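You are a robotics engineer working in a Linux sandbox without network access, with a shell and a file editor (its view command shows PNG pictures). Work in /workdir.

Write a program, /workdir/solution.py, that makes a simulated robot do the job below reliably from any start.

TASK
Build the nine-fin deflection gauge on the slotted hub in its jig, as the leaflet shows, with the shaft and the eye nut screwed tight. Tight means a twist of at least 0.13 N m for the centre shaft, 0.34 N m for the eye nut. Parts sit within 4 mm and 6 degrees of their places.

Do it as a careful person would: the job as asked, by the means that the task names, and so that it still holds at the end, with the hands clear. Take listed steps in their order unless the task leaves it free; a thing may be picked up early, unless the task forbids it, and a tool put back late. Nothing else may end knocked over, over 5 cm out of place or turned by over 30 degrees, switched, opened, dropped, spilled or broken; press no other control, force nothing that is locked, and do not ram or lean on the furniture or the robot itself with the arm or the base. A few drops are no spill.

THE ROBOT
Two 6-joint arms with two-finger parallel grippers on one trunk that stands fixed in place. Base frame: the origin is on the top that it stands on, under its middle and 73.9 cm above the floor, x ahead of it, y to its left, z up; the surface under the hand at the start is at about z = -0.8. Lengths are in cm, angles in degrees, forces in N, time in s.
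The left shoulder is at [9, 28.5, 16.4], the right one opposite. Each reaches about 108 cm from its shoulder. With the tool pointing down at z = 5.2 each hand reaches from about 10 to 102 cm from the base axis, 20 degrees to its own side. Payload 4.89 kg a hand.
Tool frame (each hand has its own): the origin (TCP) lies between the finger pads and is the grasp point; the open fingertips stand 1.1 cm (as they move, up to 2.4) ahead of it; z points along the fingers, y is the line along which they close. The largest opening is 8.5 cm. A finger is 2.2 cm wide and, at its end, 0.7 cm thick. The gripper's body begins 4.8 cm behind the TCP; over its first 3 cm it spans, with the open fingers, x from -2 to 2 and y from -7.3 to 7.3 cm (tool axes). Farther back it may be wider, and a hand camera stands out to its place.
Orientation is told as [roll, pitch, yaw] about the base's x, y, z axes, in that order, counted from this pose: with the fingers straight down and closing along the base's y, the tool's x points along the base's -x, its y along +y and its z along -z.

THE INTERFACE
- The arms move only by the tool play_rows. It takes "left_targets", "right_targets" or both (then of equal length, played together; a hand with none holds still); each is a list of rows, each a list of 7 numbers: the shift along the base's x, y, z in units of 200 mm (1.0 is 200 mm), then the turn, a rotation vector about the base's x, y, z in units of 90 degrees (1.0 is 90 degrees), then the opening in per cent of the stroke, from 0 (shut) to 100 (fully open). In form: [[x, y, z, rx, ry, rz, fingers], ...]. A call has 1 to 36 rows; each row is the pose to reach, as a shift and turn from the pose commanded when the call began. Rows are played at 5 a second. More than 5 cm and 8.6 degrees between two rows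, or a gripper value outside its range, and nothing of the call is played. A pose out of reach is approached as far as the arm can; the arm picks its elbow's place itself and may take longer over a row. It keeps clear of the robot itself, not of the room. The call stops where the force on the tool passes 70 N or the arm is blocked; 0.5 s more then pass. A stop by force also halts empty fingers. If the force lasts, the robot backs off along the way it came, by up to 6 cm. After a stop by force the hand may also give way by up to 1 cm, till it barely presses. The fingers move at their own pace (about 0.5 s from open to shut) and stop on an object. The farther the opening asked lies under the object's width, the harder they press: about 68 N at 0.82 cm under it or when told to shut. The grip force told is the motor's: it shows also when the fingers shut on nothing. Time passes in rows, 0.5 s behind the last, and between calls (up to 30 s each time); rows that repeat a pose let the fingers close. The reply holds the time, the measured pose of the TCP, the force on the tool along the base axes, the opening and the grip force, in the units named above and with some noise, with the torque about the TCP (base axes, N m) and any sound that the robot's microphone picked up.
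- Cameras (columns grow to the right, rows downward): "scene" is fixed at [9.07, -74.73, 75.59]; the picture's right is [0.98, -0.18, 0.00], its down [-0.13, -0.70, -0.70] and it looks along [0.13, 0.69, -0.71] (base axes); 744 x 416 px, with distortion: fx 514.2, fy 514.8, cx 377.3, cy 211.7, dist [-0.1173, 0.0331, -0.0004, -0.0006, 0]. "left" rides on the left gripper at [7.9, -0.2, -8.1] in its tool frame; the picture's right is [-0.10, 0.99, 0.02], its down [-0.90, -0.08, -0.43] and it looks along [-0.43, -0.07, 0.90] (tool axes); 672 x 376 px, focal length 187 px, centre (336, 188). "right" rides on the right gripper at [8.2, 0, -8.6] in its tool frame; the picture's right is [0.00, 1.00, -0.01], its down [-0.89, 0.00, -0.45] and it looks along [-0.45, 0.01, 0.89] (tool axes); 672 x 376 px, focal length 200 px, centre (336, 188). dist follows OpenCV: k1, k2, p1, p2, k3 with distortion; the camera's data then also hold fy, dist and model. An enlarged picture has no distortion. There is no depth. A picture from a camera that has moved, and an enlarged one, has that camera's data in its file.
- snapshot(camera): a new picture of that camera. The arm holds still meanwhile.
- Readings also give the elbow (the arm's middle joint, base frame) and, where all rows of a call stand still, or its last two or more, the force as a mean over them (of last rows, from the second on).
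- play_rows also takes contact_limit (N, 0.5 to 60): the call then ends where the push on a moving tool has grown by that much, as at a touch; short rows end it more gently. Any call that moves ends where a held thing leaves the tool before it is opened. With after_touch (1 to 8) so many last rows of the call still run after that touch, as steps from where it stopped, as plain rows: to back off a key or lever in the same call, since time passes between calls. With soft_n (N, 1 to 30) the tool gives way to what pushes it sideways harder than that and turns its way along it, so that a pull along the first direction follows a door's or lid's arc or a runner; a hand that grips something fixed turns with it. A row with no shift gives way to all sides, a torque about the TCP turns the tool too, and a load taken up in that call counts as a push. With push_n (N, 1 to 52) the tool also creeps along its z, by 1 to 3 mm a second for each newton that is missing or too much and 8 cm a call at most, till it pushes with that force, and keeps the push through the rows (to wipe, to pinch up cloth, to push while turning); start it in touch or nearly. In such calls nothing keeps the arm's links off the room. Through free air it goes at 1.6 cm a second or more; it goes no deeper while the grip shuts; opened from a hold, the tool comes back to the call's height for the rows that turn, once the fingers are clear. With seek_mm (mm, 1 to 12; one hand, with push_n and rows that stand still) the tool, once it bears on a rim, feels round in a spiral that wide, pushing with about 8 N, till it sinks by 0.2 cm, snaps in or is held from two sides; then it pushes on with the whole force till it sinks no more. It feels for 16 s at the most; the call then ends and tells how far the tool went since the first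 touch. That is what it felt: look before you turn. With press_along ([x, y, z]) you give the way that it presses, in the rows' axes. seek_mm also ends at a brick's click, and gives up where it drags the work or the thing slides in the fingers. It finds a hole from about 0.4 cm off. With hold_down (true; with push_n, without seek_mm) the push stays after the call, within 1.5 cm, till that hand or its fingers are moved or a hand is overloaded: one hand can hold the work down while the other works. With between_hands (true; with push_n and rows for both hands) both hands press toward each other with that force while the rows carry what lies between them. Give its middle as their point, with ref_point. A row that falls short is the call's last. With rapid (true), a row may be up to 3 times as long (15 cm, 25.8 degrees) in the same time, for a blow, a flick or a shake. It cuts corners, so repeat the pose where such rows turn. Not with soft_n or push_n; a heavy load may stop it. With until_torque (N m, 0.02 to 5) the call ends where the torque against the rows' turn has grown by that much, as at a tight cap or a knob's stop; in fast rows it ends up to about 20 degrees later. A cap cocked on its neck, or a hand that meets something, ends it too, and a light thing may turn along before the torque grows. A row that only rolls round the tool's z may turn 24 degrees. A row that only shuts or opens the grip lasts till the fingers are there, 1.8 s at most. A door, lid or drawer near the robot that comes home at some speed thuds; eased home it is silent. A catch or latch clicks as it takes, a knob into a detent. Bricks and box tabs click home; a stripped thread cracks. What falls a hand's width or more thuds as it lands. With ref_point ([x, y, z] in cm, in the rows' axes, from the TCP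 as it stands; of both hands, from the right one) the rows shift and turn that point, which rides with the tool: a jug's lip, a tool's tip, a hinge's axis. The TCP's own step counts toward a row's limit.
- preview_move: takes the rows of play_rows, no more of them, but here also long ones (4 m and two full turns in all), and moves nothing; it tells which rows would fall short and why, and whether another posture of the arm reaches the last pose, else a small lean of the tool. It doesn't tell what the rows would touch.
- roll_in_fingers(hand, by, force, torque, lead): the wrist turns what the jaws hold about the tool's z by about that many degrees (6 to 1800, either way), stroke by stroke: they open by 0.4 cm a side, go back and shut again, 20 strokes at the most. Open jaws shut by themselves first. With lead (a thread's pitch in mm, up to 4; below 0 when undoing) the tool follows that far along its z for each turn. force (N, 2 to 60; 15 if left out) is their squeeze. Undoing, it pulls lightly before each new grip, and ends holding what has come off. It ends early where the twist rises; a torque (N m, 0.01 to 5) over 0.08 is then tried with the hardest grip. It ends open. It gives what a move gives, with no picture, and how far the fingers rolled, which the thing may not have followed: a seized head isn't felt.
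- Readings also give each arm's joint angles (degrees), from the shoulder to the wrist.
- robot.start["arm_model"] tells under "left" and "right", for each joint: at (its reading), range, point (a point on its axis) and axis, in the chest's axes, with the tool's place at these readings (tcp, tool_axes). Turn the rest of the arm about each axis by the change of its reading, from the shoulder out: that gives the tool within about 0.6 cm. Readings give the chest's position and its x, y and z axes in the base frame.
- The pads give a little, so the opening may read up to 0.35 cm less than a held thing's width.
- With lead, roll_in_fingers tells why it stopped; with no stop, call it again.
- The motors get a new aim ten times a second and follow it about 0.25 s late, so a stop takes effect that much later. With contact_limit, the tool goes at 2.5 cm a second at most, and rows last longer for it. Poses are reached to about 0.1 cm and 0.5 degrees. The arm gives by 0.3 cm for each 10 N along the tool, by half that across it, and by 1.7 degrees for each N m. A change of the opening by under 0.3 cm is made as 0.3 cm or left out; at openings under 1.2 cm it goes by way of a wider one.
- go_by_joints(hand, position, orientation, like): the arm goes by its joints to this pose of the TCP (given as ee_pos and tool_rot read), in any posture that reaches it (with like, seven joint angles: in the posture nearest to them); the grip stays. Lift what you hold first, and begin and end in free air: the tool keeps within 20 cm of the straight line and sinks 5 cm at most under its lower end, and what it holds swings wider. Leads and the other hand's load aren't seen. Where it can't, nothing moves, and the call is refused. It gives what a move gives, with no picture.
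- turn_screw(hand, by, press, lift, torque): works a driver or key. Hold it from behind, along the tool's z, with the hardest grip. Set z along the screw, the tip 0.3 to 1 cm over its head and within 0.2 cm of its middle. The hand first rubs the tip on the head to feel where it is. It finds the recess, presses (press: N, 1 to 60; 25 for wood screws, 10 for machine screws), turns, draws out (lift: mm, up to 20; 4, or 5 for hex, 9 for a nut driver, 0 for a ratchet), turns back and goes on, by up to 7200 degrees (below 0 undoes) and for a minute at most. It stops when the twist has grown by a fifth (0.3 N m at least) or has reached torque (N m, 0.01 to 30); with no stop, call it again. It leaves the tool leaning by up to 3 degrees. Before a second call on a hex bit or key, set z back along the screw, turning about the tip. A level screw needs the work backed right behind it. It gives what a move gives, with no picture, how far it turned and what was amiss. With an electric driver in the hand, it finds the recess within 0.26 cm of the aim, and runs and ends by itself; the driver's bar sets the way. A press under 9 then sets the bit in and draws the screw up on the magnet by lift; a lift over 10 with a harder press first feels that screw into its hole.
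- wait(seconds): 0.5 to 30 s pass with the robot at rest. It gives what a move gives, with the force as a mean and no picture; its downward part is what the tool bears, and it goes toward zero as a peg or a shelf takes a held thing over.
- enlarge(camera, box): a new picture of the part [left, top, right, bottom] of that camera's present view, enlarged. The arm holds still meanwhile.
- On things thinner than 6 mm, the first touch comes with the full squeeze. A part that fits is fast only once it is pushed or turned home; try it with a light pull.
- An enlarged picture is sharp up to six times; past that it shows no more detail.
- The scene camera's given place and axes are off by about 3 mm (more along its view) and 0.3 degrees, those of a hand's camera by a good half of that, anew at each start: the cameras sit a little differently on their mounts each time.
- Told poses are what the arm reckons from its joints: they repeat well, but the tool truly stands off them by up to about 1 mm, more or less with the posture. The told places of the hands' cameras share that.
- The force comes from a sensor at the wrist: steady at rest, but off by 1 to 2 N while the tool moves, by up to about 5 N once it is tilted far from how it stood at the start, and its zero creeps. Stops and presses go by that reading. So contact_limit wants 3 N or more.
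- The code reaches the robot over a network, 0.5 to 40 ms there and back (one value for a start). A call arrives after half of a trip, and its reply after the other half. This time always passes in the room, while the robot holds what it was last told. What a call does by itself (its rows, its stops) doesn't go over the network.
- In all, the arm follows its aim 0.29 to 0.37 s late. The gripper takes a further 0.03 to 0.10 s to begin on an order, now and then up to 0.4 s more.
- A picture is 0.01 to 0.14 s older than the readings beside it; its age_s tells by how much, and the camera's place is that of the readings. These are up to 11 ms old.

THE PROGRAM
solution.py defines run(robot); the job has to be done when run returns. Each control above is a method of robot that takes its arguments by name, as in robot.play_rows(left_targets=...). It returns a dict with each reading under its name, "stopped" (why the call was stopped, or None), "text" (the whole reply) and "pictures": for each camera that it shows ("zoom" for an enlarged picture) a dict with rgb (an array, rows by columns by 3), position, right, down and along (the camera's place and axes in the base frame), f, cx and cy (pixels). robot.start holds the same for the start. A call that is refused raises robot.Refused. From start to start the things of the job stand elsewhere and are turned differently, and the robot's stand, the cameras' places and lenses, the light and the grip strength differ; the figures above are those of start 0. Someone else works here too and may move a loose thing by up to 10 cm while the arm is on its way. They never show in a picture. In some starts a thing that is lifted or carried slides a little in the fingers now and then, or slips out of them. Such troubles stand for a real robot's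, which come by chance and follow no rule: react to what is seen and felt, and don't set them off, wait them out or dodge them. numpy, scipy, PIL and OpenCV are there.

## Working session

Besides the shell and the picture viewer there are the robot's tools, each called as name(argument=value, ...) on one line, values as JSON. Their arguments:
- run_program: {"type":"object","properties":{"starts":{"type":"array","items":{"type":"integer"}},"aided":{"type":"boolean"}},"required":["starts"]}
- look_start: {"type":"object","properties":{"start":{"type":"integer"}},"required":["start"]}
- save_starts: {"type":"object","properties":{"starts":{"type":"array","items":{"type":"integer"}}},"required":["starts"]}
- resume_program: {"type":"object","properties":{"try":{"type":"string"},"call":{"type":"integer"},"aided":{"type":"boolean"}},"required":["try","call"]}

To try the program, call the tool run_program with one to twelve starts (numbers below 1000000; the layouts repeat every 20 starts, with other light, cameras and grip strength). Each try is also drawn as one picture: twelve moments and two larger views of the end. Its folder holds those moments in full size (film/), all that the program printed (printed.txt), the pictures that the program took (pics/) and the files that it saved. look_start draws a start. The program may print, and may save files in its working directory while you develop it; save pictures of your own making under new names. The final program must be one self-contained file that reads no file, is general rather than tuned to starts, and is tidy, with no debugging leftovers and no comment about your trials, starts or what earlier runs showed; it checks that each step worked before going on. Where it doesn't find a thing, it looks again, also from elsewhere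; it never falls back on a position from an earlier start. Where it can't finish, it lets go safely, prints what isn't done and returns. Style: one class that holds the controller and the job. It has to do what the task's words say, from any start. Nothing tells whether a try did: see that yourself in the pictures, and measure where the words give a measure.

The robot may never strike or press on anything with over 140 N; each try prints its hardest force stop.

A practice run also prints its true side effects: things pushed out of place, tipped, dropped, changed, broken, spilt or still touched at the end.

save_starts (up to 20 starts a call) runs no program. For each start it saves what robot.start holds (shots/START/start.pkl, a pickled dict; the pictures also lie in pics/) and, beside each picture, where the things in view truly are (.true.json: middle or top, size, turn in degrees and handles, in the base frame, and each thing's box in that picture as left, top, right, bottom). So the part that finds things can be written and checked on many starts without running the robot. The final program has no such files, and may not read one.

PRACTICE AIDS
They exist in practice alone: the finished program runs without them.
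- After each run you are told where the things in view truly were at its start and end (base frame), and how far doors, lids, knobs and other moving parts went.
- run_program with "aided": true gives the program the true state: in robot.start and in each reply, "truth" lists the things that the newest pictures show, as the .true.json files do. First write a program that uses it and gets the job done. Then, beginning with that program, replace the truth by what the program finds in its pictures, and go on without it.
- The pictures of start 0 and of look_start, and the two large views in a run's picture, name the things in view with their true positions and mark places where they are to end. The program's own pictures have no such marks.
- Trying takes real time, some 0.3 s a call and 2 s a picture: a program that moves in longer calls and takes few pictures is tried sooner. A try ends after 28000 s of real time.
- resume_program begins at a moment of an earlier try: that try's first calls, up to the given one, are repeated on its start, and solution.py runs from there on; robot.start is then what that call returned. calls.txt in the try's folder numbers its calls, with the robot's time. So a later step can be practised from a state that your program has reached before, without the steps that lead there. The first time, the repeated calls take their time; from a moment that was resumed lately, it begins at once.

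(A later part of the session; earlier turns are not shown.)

View /workdir/tmp/a.png

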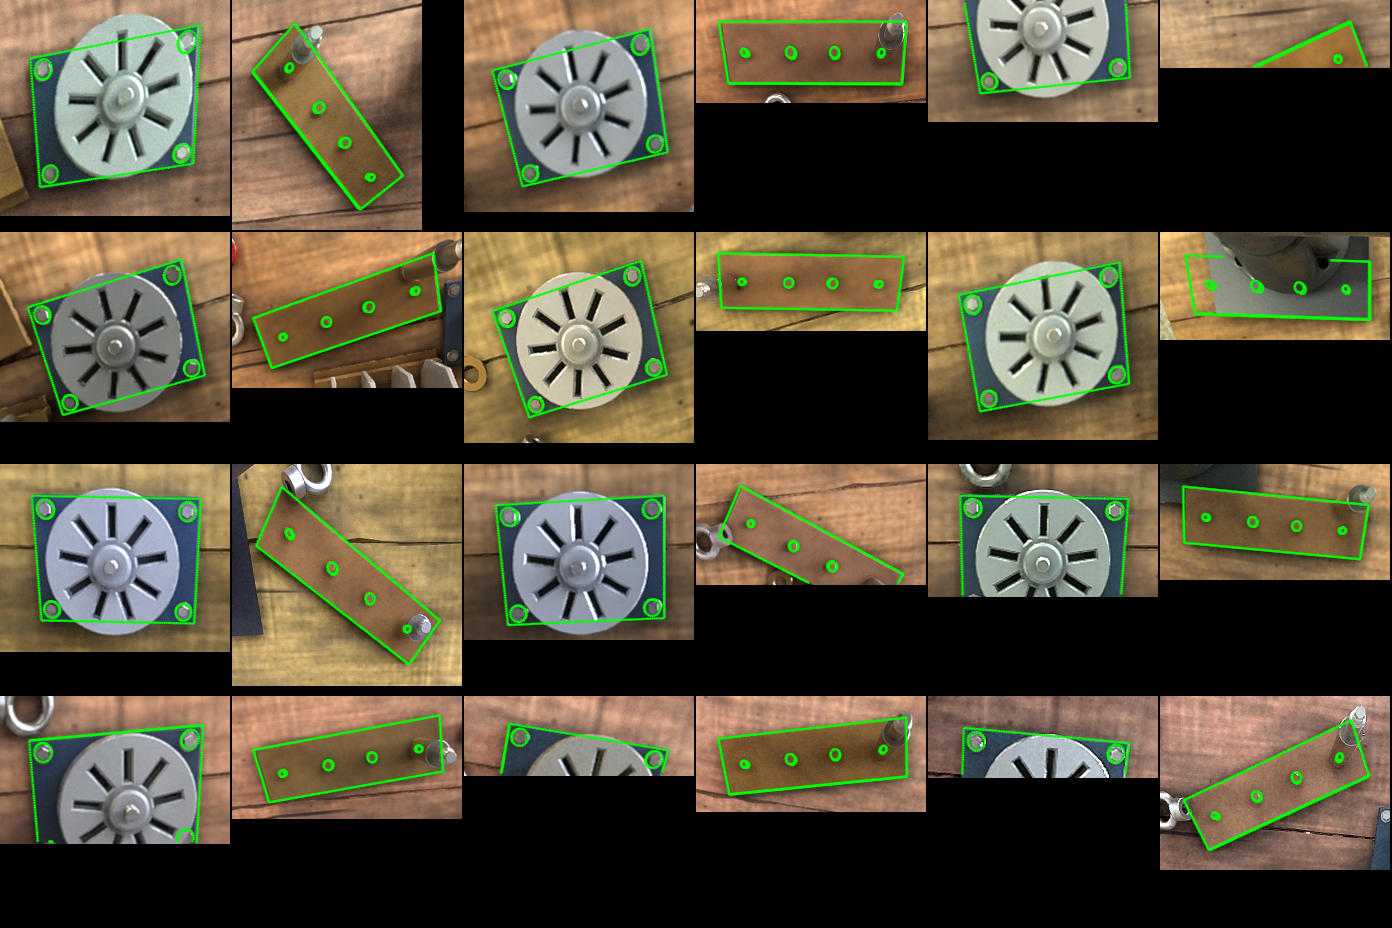

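```bash
cd /workdir && wc -l dev/p*.py && cat dev/p1.py dev/p2.py
```

```text
  216 dev/p1.py
  295 dev/p2.py
  200 dev/p3.py
  192 dev/p4.py
  719 dev/p5.py
 1622 total
"""Builds the nine-fin deflection gauge: shaft, nine fins, nose cap, washer, collar, eye nut.

Lengths are in cm and angles in degrees.  A thing is a drawing of a part together with a place,
a turn and a size; it is found by laying the drawing's edges over the hand cameras' pictures.
"""
from contextlib import suppress
from functools import partial
from itertools import compress, pairwise, product
from types import SimpleNamespace as Record

import cv2
import numpy as np
from scipy import ndimage
from scipy.spatial.transform import Rotation

cv2.setNumThreads(1)

# ---------------------------------------------------------------- geometry

AXES = np.eye(3)
AHEAD, LEFT, UP = AXES
LEVEL = np.array([1., 1., 0.])


def norm(v):
    return np.linalg.norm(v, axis=-1)


def unit(v):
    return v / (norm(v)[..., None] + 1e-12)


def wrap(angle):
    return (angle + 180) % 360 - 180


def heading(angle):
    a = np.radians(angle)
    return np.stack([np.cos(a), np.sin(a), 0 * a], -1)


def bearing(v):
    return np.degrees(np.arctan2(v[..., 1], v[..., 0]))


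def turn(axis, angle=1.):
    return Rotation.from_rotvec(np.multiply.outer(angle, axis), degrees=True).as_matrix()


def turn_of(R):
    return Rotation.from_matrix(R).as_rotvec(degrees=True)


def frame(z, x):
    """The axes with this z whose x lies nearest to the given one."""
    z = unit(z)
    x = unit(x - z * (x @ z))
    return np.stack([x, np.cross(z, x), z], 1)


def lattice(reach, step):
    """Level shifts that fill a disc."""
    line = np.arange(-round(reach / step), round(reach / step) + 1) * step
    return np.array([(x, y, 0.) for x in line for y in line if np.hypot(x, y) <= reach + 1e-6])


# ---------------------------------------------------------------- drawings of the parts

GRAIN = 0.02
SPACING = 0.2


def strung(a, b):
    """Evenly spaced points between two corners."""
    count = max(1, round(norm(b - a) / SPACING))
    return a + np.outer((np.arange(count) + .5) / count, b - a)


def solid(profile, thickness=None, smooth=False, R=AXES, p=(0, 0, 0)):
    """An anticlockwise x-z profile, revolved about z or, given a thickness, drawn out along y.

    creases holds (point, tangent, normal, normal) and skin (point, normal, half facet) rows.
    """
    corners = np.array([(x, 0., z) for x, z in profile])
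    following = np.roll(corners, -1, 0)
    normals = unit(np.cross(LEFT, following - corners))
    creases, skin = [], []
    for a, b, normal, before in zip(corners, following, normals, np.roll(normals, 1, 0)):
        if thickness:
            half = LEFT * thickness / 2
            creases += [(q, LEFT, normal, before) for q in strung(a - half, a + half)]
            creases += [(q + s * half, unit(b - a), normal, s * LEFT) for q in strung(a, b) for s in (1, -1)]
            continue
        count = max(round(2 * np.pi * max(a[0], .5) / SPACING), 1)
        if smooth:
            skin += [(Z @ (a + b) / 2, Z @ normal, Z @ unit(b - a) * np.tan(np.pi / len(corners)))
                     for Z in turn(UP, np.arange(count) * 360 / count)]
            continue
        if a[0] > 0:
            creases += [(Z @ a, Z @ LEFT, Z @ normal, Z @ before) for Z in turn(UP, np.arange(count) * 360 / count)]
        if abs(normal[0]) > .9 and min(a[0], b[0]) > 0 and normal[0] > 0:
            skin += [(Z @ q, Z @ normal, Z @ LEFT * np.tan(np.pi / 45))
                     for Z in turn(UP, np.arange(45) * 8.) for q in strung(a, b)]
    low = corners[:, ::2].min(0) - 2 * GRAIN - (0 if thickness else .2, 0)
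    drawn = corners[:, ::2] - np.outer((corners[:, 0] == 0) & (not thickness), (.2, 0))
    cells = np.round((drawn - low) / GRAIN).astype(np.int32)
    filled = cv2.fillPoly(np.zeros(cells.max(0)[::-1] + 3, np.uint8), [cells], 1)
    creases, skin = np.reshape(creases, (-1, 4, 3)) @ R.T, np.reshape(skin, (-1, 3, 3)) @ R.T
    creases[:, 0] += p
    skin[:, 0] += p
    return Record(creases=creases, skin=skin, filled=cv2.erode(filled, None, iterations=2), low=low,
                  thickness=thickness, R=R, p=np.array(p, float))


def within(body, points):
    q = (points - body.p) @ body.R
    across = q[..., 0] if body.thickness else np.hypot(q[..., 0], q[..., 1])
    rows, columns = body.filled.shape
    row = np.clip((q[..., 2] - body.low[1]) / GRAIN + .5, 0, rows - 1).astype(int)
    column = np.clip((across - body.low[0]) / GRAIN + .5, 0, columns - 1).astype(int)
    inside = body.filled[row, column] > 0
    return inside & (abs(q[..., 1]) < body.thickness / 2 - GRAIN) if body.thickness else inside


def drawing(*bodies, marks=()):
    creases = np.concatenate([b.creases for b in bodies] + [np.reshape(marks, (-1, 4, 3))])
    skin = np.concatenate([b.skin for b in bodies])
    points = np.concatenate([creases[:, 0], skin[:, 0]])
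    return Record(bodies=bodies, creases=creases, skin=skin,
                  box=np.array(list(product(*zip(points.min(0), points.max(0))))))


def slot_marks():
    """The rims and the throats of the hub's nine chamfered slots."""
    marks = []
    for Z, (grow, z) in product(turn(UP, np.arange(9) * 40.), ((0, -.15), (.15, 0))):
        corners = np.array([(x, y * (.3 + grow), z) for x, y in
                            ((2.1, -1), (4.42 + grow, -1), (4.42 + grow, 1), (2.1, 1), (2.1, -1))])
        for a, b in list(zip(corners, corners[1:]))[:3 if grow else 4]:
            marks += [(Z @ q, Z @ unit(b - a), UP, UP) for q in strung(a, b)]
    return marks


def ring(bore, radius, height):
    return drawing(solid([(bore, 0), (radius, 0), (radius, height), (bore, height)]))


def plate(length, width, height, posts):
    """A slab with round posts on it, each given by its place, its radius and its top."""
    return drawing(solid([(-length / 2, 0), (length / 2, 0), (length / 2, height), (-length / 2, height)], thickness=width),
                   *[solid([(0, height), (r, height), (r, top), (0, top)], p=(x, y, 0)) for x, y, r, top in posts])


HUB_HEIGHT, STUD_HEIGHT = 6.27, 2.17
BOARD_HEIGHT, RACK_FLOOR, RACK_HEIGHT = 1.15, .75, 2.6
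SHAFT_HEIGHT, FIN_HEIGHT, TAB_HEIGHT, FIN_WIDTH = 16.8, 14.26, 1.81, 5.15
EYE_HEIGHT, EYE_RADIUS = 3.57, 1.8
FIN_END = [(0, 0), (2.25, 0), (2.25, TAB_HEIGHT), (3.4, TAB_HEIGHT), (FIN_WIDTH, 3.87)]
DRAWINGS = {
    'hub': drawing(solid([(0, -2), (5.58, -2), (5.58, -.13), (5.45, 0), (1.58, 0), (1.58, .65), (.5, .65),
                          (.5, STUD_HEIGHT), (0, STUD_HEIGHT)]), marks=slot_marks()),
    'shaft': drawing(solid([(0, 0), (1.275, 0), (1.275, 11.6), (.745, 11.6), (.745, 15.23), (.49, 15.4),
                            (.45, SHAFT_HEIGHT), (0, SHAFT_HEIGHT)])),
    'fin': drawing(solid(FIN_END + [(x, FIN_HEIGHT - z) for x, z in FIN_END[::-1]], thickness=.53)),
    'cap': drawing(solid([(.78, 0), (5.58, 0), (5.58, 1.85), (4.95, 2.4), (1.6, 2.4), (1.6, 4.1), (.78, 4.1)])),
    'washer': ring(.78, 1.72, .5),
    'collar': ring(.78, 2.05, .9),
    'nut': drawing(solid([(.5, 0), (1.37, 0), (1.37, 1.4), (.5, 1.4)]),
                   solid([(EYE_RADIUS + .485 * c, .485 * s) for c, s, _ in heading(np.arange(36) * 10.)],
                         smooth=True, R=turn(AHEAD, 90.), p=(0, 0, EYE_HEIGHT))),
    'jig': plate(10.4, 14.8, .97, [(x, y, .75, 1.1) for x in (-4.2, 4.2) for y in (-6.3, 6.3)]),
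    'board': plate(24.6, 6.85, BOARD_HEIGHT, [(side * x, 0, r, 2.1) for side in (1, -1) for x, r in ((2.95, .6), (9.2, .4))]),
}


def thing(kind, p, R, size):
    return Record(kind=kind, p=np.array(p, float), R=R, size=np.array(size, float))


def moved(part, shift=0., R=AXES):
    return thing(part.kind, part.p + shift, R @ part.R, part.size)


def at(part, points):
    """Where points of the drawing lie in the room."""
    return part.p + (np.asarray(points) * part.size) @ part.R.T


def local(part, points):
    return (points - part.p) @ part.R / part.size


RAY = np.r_[.08, .16, .3:4:.2, 4:18:.4]


def hidden(points, eye, part):
    """Which of these points the part hides from the eye."""
    start = local(part, points)
    probes = start[:, None] + RAY[:, None] * unit(local(part, eye) - start)[:, None]
    return np.any([within(body, probes).any(1) for body in DRAWINGS[part.kind].bodies], 0)


def outline(part, eye):
    """Points and tangents of the part's edges as seen from the eye."""
    creases, skin = DRAWINGS[part.kind].creases, DRAWINGS[part.kind].skin
    origin = local(part, eye)
    creases = creases[np.einsum('nkj,nj->nk', creases[:, 2:], unit(origin - creases[:, 0])).max(1) > .04]
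    sight = unit(origin - skin[:, 0])
    grazed = abs((skin[:, 1] * sight).sum(1)) < abs((skin[:, 2] * sight).sum(1))
    points = np.concatenate([creases[:, 0], skin[grazed, 0]])
    tangents = np.concatenate([creases[:, 1], np.cross(skin[grazed, 1], skin[grazed, 2])])
    sunk = np.r_[(creases[:, 2] == creases[:, 3]).all(1), np.zeros(grazed.sum())]
    seen = ~hidden(at(part, points + .15 * np.outer(sunk, UP)), eye, part)
    return at(part, points[seen]), unit((tangents[seen] * part.size) @ part.R.T)


# ---------------------------------------------------------------- pictures

def view_of(picture, hand, tool):
    told = np.stack([picture['right'], picture['down'], picture['along']], 1)
    eye = np.array(picture['position'], float)
    return Record(rgb=picture['rgb'], f=picture['f'], centre=np.array([picture['cx'], picture['cy']]) - .5,
                  told_eye=eye, told_axes=told, eye=eye, axes=told, hand=hand, tool=tool, blind=np.zeros((0, 4)))


def remount(view, error):
    """Corrects the camera's told place by a shift and a turn in the tool's axes and a shift of the arm."""
    view.eye = view.told_eye + view.tool @ error[:3] + error[6:]
    view.axes = turn(view.tool @ error[3:6]) @ view.told_axes


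def project(view, points):
    q = ((points - view.eye) @ view.axes).astype(np.float32)
    return q[..., :2] * np.float32(view.f) / np.maximum(q[..., 2:], 1e-3) + view.centre.astype(np.float32)


def shown(view, pixels, margin=2):
    height, width = view.rgb.shape[:2]
    x, y = pixels[..., 0], pixels[..., 1]
    return (x > margin) & (y > margin) & (x < width - 1 - margin) & (y < height - 1 - margin)


def sample(image, pixels):
    flat = pixels.reshape(len(pixels), -1, 2)
    return cv2.remap(image, flat, None, cv2.INTER_LINEAR).reshape(pixels.shape[:-1] + image.shape[2:])


def blur(image, sigma):
    return cv2.GaussianBlur(image, (0, 0), sigma)


def tones(rgb):
    """The colours, mixed and scaled so that the wood's grain and the noise make steps of about one."""
    image = blur(np.sqrt(rgb.astype(np.float32) + 8), .7)
    steps = np.concatenate([(image[1::3, ::3] - image[:-1:3, ::3]).reshape(-1, 3),
                            (image[::3, 1::3] - image[::3, :-1:3]).reshape(-1, 3)])
    calm = steps[norm(steps) <= np.percentile(norm(steps), 80)]
    spread, mix = np.linalg.eigh(calm.T @ calm / len(calm))
    return cv2.transform(image, (mix / np.sqrt(spread + .02 * spread.max() + 1e-6)).T)


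def edge_field(tone):
    """For each pixel twice the direction across its edge, as a vector that is 1 long on a clear edge."""
    dx, dy = (cv2.Sobel(tone, cv2.CV_32F, *order, scale=1 / 8) for order in ((1, 0), (0, 1)))
    xx, yy, xy = (cv2.transform(a, np.ones((1, 3))) for a in (dx * dx, dy * dy, dx * dy))
    return np.dstack([xx - yy, 2 * xy]) / (xx + yy + 12)[..., None]


def cut(views, part, margin):
    """The pieces of these views that show the part, made ready for measuring."""
    pieces = []
    for view in views:
        corners = at(part, DRAWINGS[part.kind].box)
        depth = (corners - view.eye) @ view.axes[:, 2]
        pixels, pixel = project(view, corners), depth.mean() / view.f
        if depth.min() < 2:
            continue
        low = np.maximum(pixels.min(0) - (margin + 2) / pixel, 0).astype(int)
        high = np.minimum(pixels.max(0) + (margin + 2) / pixel, view.rgb.shape[1::-1]).astype(int)
        if (high - low).min() > 16 and shown(view, pixels).sum() >= 2:
            piece = Record(**vars(view))
            piece.rgb, piece.centre, piece.pixel = view.rgb[low[1]:high[1], low[0]:high[0]], view.centre - low, pixel
            piece.tone = tones(piece.rgb)
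            piece.field = edge_field(piece.tone)
            pieces.append(piece)
    return pieces


def seen_edges(part, view, others=()):
    """Points on the part's edges that the view can show, their tangents and the ways across them."""
    points, tangents = outline(part, view.eye)
    sight = unit(points - view.eye)
    across = np.cross(tangents, sight)
    keep = shown(view, project(view, points)) & (norm(across) > (np.arange(len(points)) * .618) % 1 * .8 + .05)
    balls = view.blind[:, :3] - view.eye
    along = sight @ balls.T
    keep &= ~((norm(balls) ** 2 - along ** 2 < view.blind[:, 3] ** 2) & (along > 0)
              & (along < norm(points - view.eye)[:, None])).any(1)
    for other in others:
        keep[keep] = ~hidden(points[keep], view.eye, other)
    return points[keep], tangents[keep], unit(across[keep])


def likeness(part, pieces, shifts=np.zeros((1, 3)), others=(), step=0.):
    """For each shift of the part, the share of its edges that the pictures show."""
    total, count = np.zeros(len(shifts)), 20
    for view in pieces:
        points, tangents, _ = seen_edges(part, view, others)
        if len(points):
            dx, dy = unit(project(view, points + .1 * tangents) - project(view, points)).T
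            field = blur(view.field, max(.5 * step / view.pixel, .3))
            found = sample(field, project(view, points + shifts[:, None]))
            total -= found[..., 0] @ (dx * dx - dy * dy) + found[..., 1] @ (2 * dx * dy)
            count += len(points)
    return total / count


def search(guesses, pieces, shifts, step, others=()):
    """The guess and shift that the pictures bear out best."""
    scores = np.array([likeness(guess, pieces, shifts, others, step) for guess in guesses])
    which, where = np.unravel_index(scores.argmax(), scores.shape)
    return moved(guesses[which], shifts[where])


def edge_offsets(view, points, tangents, across, reach):
    """How far across each point the picture's edge lies, and how clear it is."""
    step = max(reach / 6, .7 * view.pixel)
    offsets = np.arange(-7.5, 8) * step
    probes = (points[:, None, None] + offsets[:, None, None] * across[:, None, None]
              + np.array([-.07, 0, .07])[:, None] * tangents[:, None, None])
    rise = norm(np.diff(sample(view.tone, project(view, probes)).mean(2), axis=1))
    middle = np.arange(-6, 7) * step
    before, here, after = rise[:, :-2], rise[:, 1:-1], rise[:, 2:]
    clear = here ** 2 / (here ** 2 + 12 * step / view.pixel) * (here >= before) * (here > after)
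    best = (clear * np.sqrt(np.sqrt(here)) * np.exp(-(middle / max(reach, 2 * view.pixel)) ** 2 * 2)).argmax(1)
    pick = np.arange(len(points)), best
    fine = .5 * (after - before)[pick] / np.maximum((2 * here - before - after)[pick], 1e-6)
    return middle[best] + np.clip(fine, -.5, .5) * step, clear[pick]


def fit(part, pieces, slack, reach=.4, others=(), axes=AXES):
    """Lays the part's edges on those in the pictures.

    slack tells how far it may shift along and turn about the axes, and grow in width and height.
    """
    slack, gone = np.r_[slack, np.zeros(8 - len(slack))], np.zeros(8)
    for reach in np.r_[np.geomspace(reach, .08, 5), .08]:
        middle = at(part, DRAWINGS[part.kind].box.mean(0))
        rows, offsets, weights, widths = [], [], [], []
        for view in pieces:
            points, tangents, across = seen_edges(part, view, others)
            if len(points):
                offset, clear = edge_offsets(view, points, tangents, across, reach)
                growth = (points - part.p) @ part.R * (across @ part.R)
                rows.append(np.c_[across @ axes, np.radians(np.cross(points - middle, across) @ axes),
                                  growth[:, :2].sum(1), growth[:, 2]] * slack)
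                offsets.append(offset)
                weights.append(clear / (.05 ** 2 + (3 * view.pixel) ** 2))
                widths.append(np.full(len(points), max(reach / 2, view.pixel)))
        if not rows:
            break
        rows, offsets, weights, widths = map(np.concatenate, (rows, offsets, weights, widths))
        step = np.zeros(8)
        for _ in range(4):
            weighted = rows.T * weights / (1 + ((offsets - rows @ step) / widths) ** 2) ** 2
            step = np.linalg.solve(weighted @ rows + np.eye(8), weighted @ offsets - gone)
        gone += step
        step *= slack
        R = turn(axes @ step[3:6])
        part = thing(part.kind, middle + axes @ step[:3] + R @ (part.p - middle), R @ part.R,
                     part.size * (1 + step[[6, 6, 7]]))
    return part


def mounting_error(sightings):
    """The camera's mounting error under which the (view, place) sightings of one thing agree.

    The thing's true place and its size against the assumed one are given along with it.
    """
    slack = np.r_[np.repeat([.2, .15, .15, 10], 3), .1]
    mean = np.mean([place for _, place in sightings], 0)
    rows, gaps = [], []
    for view, place in sightings:
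        ray = place - view.eye
        swing = np.radians(np.cross(AXES, ray).T)
        weight = (AXES - .85 * np.outer(unit(ray), unit(ray))) / .02
        rows.append(weight @ np.c_[view.tool, swing @ view.tool, swing, -AXES, ray] * slack)
        gaps.append(weight @ (mean - place))
    rows, gaps = np.concatenate(rows), np.concatenate(gaps)
    solved = np.linalg.solve(rows.T @ rows + np.eye(len(slack)), rows.T @ gaps) * slack
    return solved[:6], mean + solved[9:12], 1 + solved[12]


def calibration(views, hub, error):
    """The camera's error and the hub, bettered until these all-round views of the hub agree."""
    for reach, rises in ((1.5, (-2, -1, 0, 1, 2)), (.3, (0,))):
        pieces, guesses = cut(views, hub, reach), [moved(hub, z * UP) for z in rises]
        alone = [fit(search(guesses, [piece], lattice(reach, .15), .15), [piece], [1, 1, 1, 0, 0, 5], .3) for piece in pieces]
        sightings = [(piece, seen.p) for piece, seen in zip(pieces, alone) if likeness(seen, [piece])[0] > .5]
        if len(sightings) < 5:
            raise RuntimeError("that isn't the hub")
        step, place, scale = mounting_error(sightings)
        error, hub = error + np.r_[step, 0, 0, 0], thing('hub', place, hub.R, hub.size * (scale, scale, 1))
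        for view in pieces + views:
            remount(view, error)
    return error, fit(hub, pieces[:4], [1, 1, 1, 0, 0, 5, .05])


# ---------------------------------------------------------------- searching the whole bench

CORNER, EXTENT = np.array([-20., -72., 0.]), np.array([104, 140, 50])
FINE = 8


def unblocked(view):
    """The pixels that the robot itself doesn't cover."""
    mask = np.zeros(view.rgb.shape[:2], np.uint8)
    mask[2:-2, 2:-2] = 1
    rim = heading(np.arange(12) * 30.)
    for ball in view.blind:
        sight = ball[:3] - view.eye
        if sight @ view.axes[:, 2] > ball[3] + .3:
            pixels = project(view, ball[:3] + 1.1 * ball[3] * rim @ frame(sight, view.axes[:, 0]).T)
            cv2.fillConvexPoly(mask, np.clip(pixels, -9999, 9999).astype(np.int32), 0)
    return mask


def from_above(view, image, corner, cells, scale=FINE):
    """The image redrawn on the level plane through the corner; columns run along x, rows along y."""
    lens = np.array([[view.f, 0, view.centre[0]], [0, view.f, view.centre[1]], [0, 0, 1]])
    plane = lens @ view.axes.T @ np.c_[AHEAD / scale, LEFT / scale, corner - view.eye]
    return cv2.warpPerspective(image, plane, tuple(map(int, cells)), flags=cv2.INTER_LINEAR | cv2.WARP_INVERSE_MAP)


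def footprint(view, z):
    """The part of the bench's plan that the view shows at this height: its corner, size and slices."""
    height, width = view.rgb.shape[:2]
    rays = np.c_[(np.array(list(product((0, width), (0, height)))) - view.centre) / view.f, np.ones(4)] @ view.axes.T
    spots = (view.eye + rays * (z - view.eye[2]) / np.minimum(rays[:, 2:], -.2) - CORNER)[:, :2] * FINE
    low = np.clip(spots.min(0), 0, EXTENT[:2] * FINE - 8).astype(int)
    high = np.clip(spots.max(0), low + 8, EXTENT[:2] * FINE).astype(int)
    return np.r_[CORNER[:2] + low / FINE, z], high - low, np.s_[low[1]:high[1], low[0]:high[0]]


def plan_fields(views, heights):
    """For each height, the edges that the views agree on."""
    total = np.zeros((len(heights), *EXTENT[1::-1] * FINE, 3), np.float32)
    for view in views:
        tone, mask = tones(view.rgb), view.unblocked
        for layer, z in zip(total, heights):
            corner, cells, place = footprint(view, z)
            valid = cv2.erode(from_above(view, mask, corner, cells), None, iterations=2)
            layer[place] += np.dstack([edge_field(from_above(view, tone, corner, cells)) * valid[..., None], valid])
    return total[..., :2] / (total[..., 2:] + 1)


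def peaks(score, count, apart):
    """The cells of the highest summits of a map, as (row, column)."""
    top = np.argwhere((score == cv2.dilate(score, np.ones((2 * apart + 1,) * 2))) & (score > 0))
    return top[np.argsort(-score[tuple(top.T)])[:count]]


def candidates(views, guesses, heights, count):
    """The places where the edges that a guess has at these heights show best."""
    fields, best, which = plan_fields(views, heights), 0, 0
    for index, guess in enumerate(guesses):
        points, tangents = outline(guess, guess.p + (1, 1, 300))
        cells = np.round((points - guess.p)[:, 1::-1] * FINE).astype(int)
        half, twice, score, used = abs(cells).max() + 2, heading(2 * bearing(tangents)), 0, 0
        for field, z in zip(fields, heights):
            near = (abs(points[:, 2] - z) < .6) & (abs(tangents[:, 2]) < .5)
            used += near.sum()
            for channel in (0, 1):
                kernel = np.zeros((2 * half + 1,) * 2, np.float32)
                np.add.at(kernel, tuple((cells[near] + half).T), -twice[near, channel])
                score = score + cv2.filter2D(field[..., channel], -1, blur(kernel, .6), borderType=cv2.BORDER_CONSTANT)
        which, best = np.where(score / used > best, index, which), np.maximum(best, score / used)
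    return [moved(guesses[which[row, column]], (CORNER + (column / FINE, row / FINE, 0)) * LEVEL)
            for row, column in peaks(best, count, FINE)]


def hub_candidates(views):
    """Places with a nine-fold pattern of dark slots, the clearest first."""
    x, y = np.meshgrid(*[np.arange(-4 * FINE, 4 * FINE + 1) / FINE] * 2)
    band = (abs(np.hypot(x, y) - 3.1) < .8).astype(np.float32)
    wave = band / band.sum() * np.exp(9j * np.arctan2(y, x))
    found = []
    for view in views:
        corner, cells, _ = footprint(view, HUB_HEIGHT - .5)
        dark = -np.log(from_above(view, cv2.cvtColor(view.rgb, cv2.COLOR_RGB2GRAY), corner, cells) + np.float32(15))
        swing = cv2.filter2D(dark, -1, wave.real) + 1j * cv2.filter2D(dark, -1, wave.imag)
        mean, square = (cv2.filter2D(a, -1, band / band.sum()) for a in (dark, dark * dark))
        score = abs(swing) / np.sqrt(abs(square - mean * mean) + .01)
        for row, column in peaks(score, 1, FINE):
            found.append((score[row, column], thing('hub', corner + (column / FINE, row / FINE, 0),
                                                    turn(UP, np.angle(swing[row, column], deg=True) / 9), (.95, .95, 1))))
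    return [hub for _, hub in sorted(found, key=lambda pair: -pair[0])]


def bench_height(views, middle, span):
    """The height at which the views show the same grain of the wood round this point."""
    greys = [np.log(cv2.cvtColor(view.rgb, cv2.COLOR_RGB2GRAY) + np.float32(15)) for view in views]
    grains = [np.tanh((blur(grey, 1) - blur(grey, 5)) * 30) * view.unblocked for grey, view in zip(greys, views)]
    heights, scores = middle[2] + np.arange(-span, span, .05), []
    for z in heights:
        plans = np.array([from_above(view, grain, np.r_[middle[:2] - 16, z], (320, 320), 10)
                          for view, grain in zip(views, grains)])
        scores.append((plans.sum(0) ** 2 - (plans ** 2).sum(0)).sum())
    return heights[np.argmax(scores)]
```

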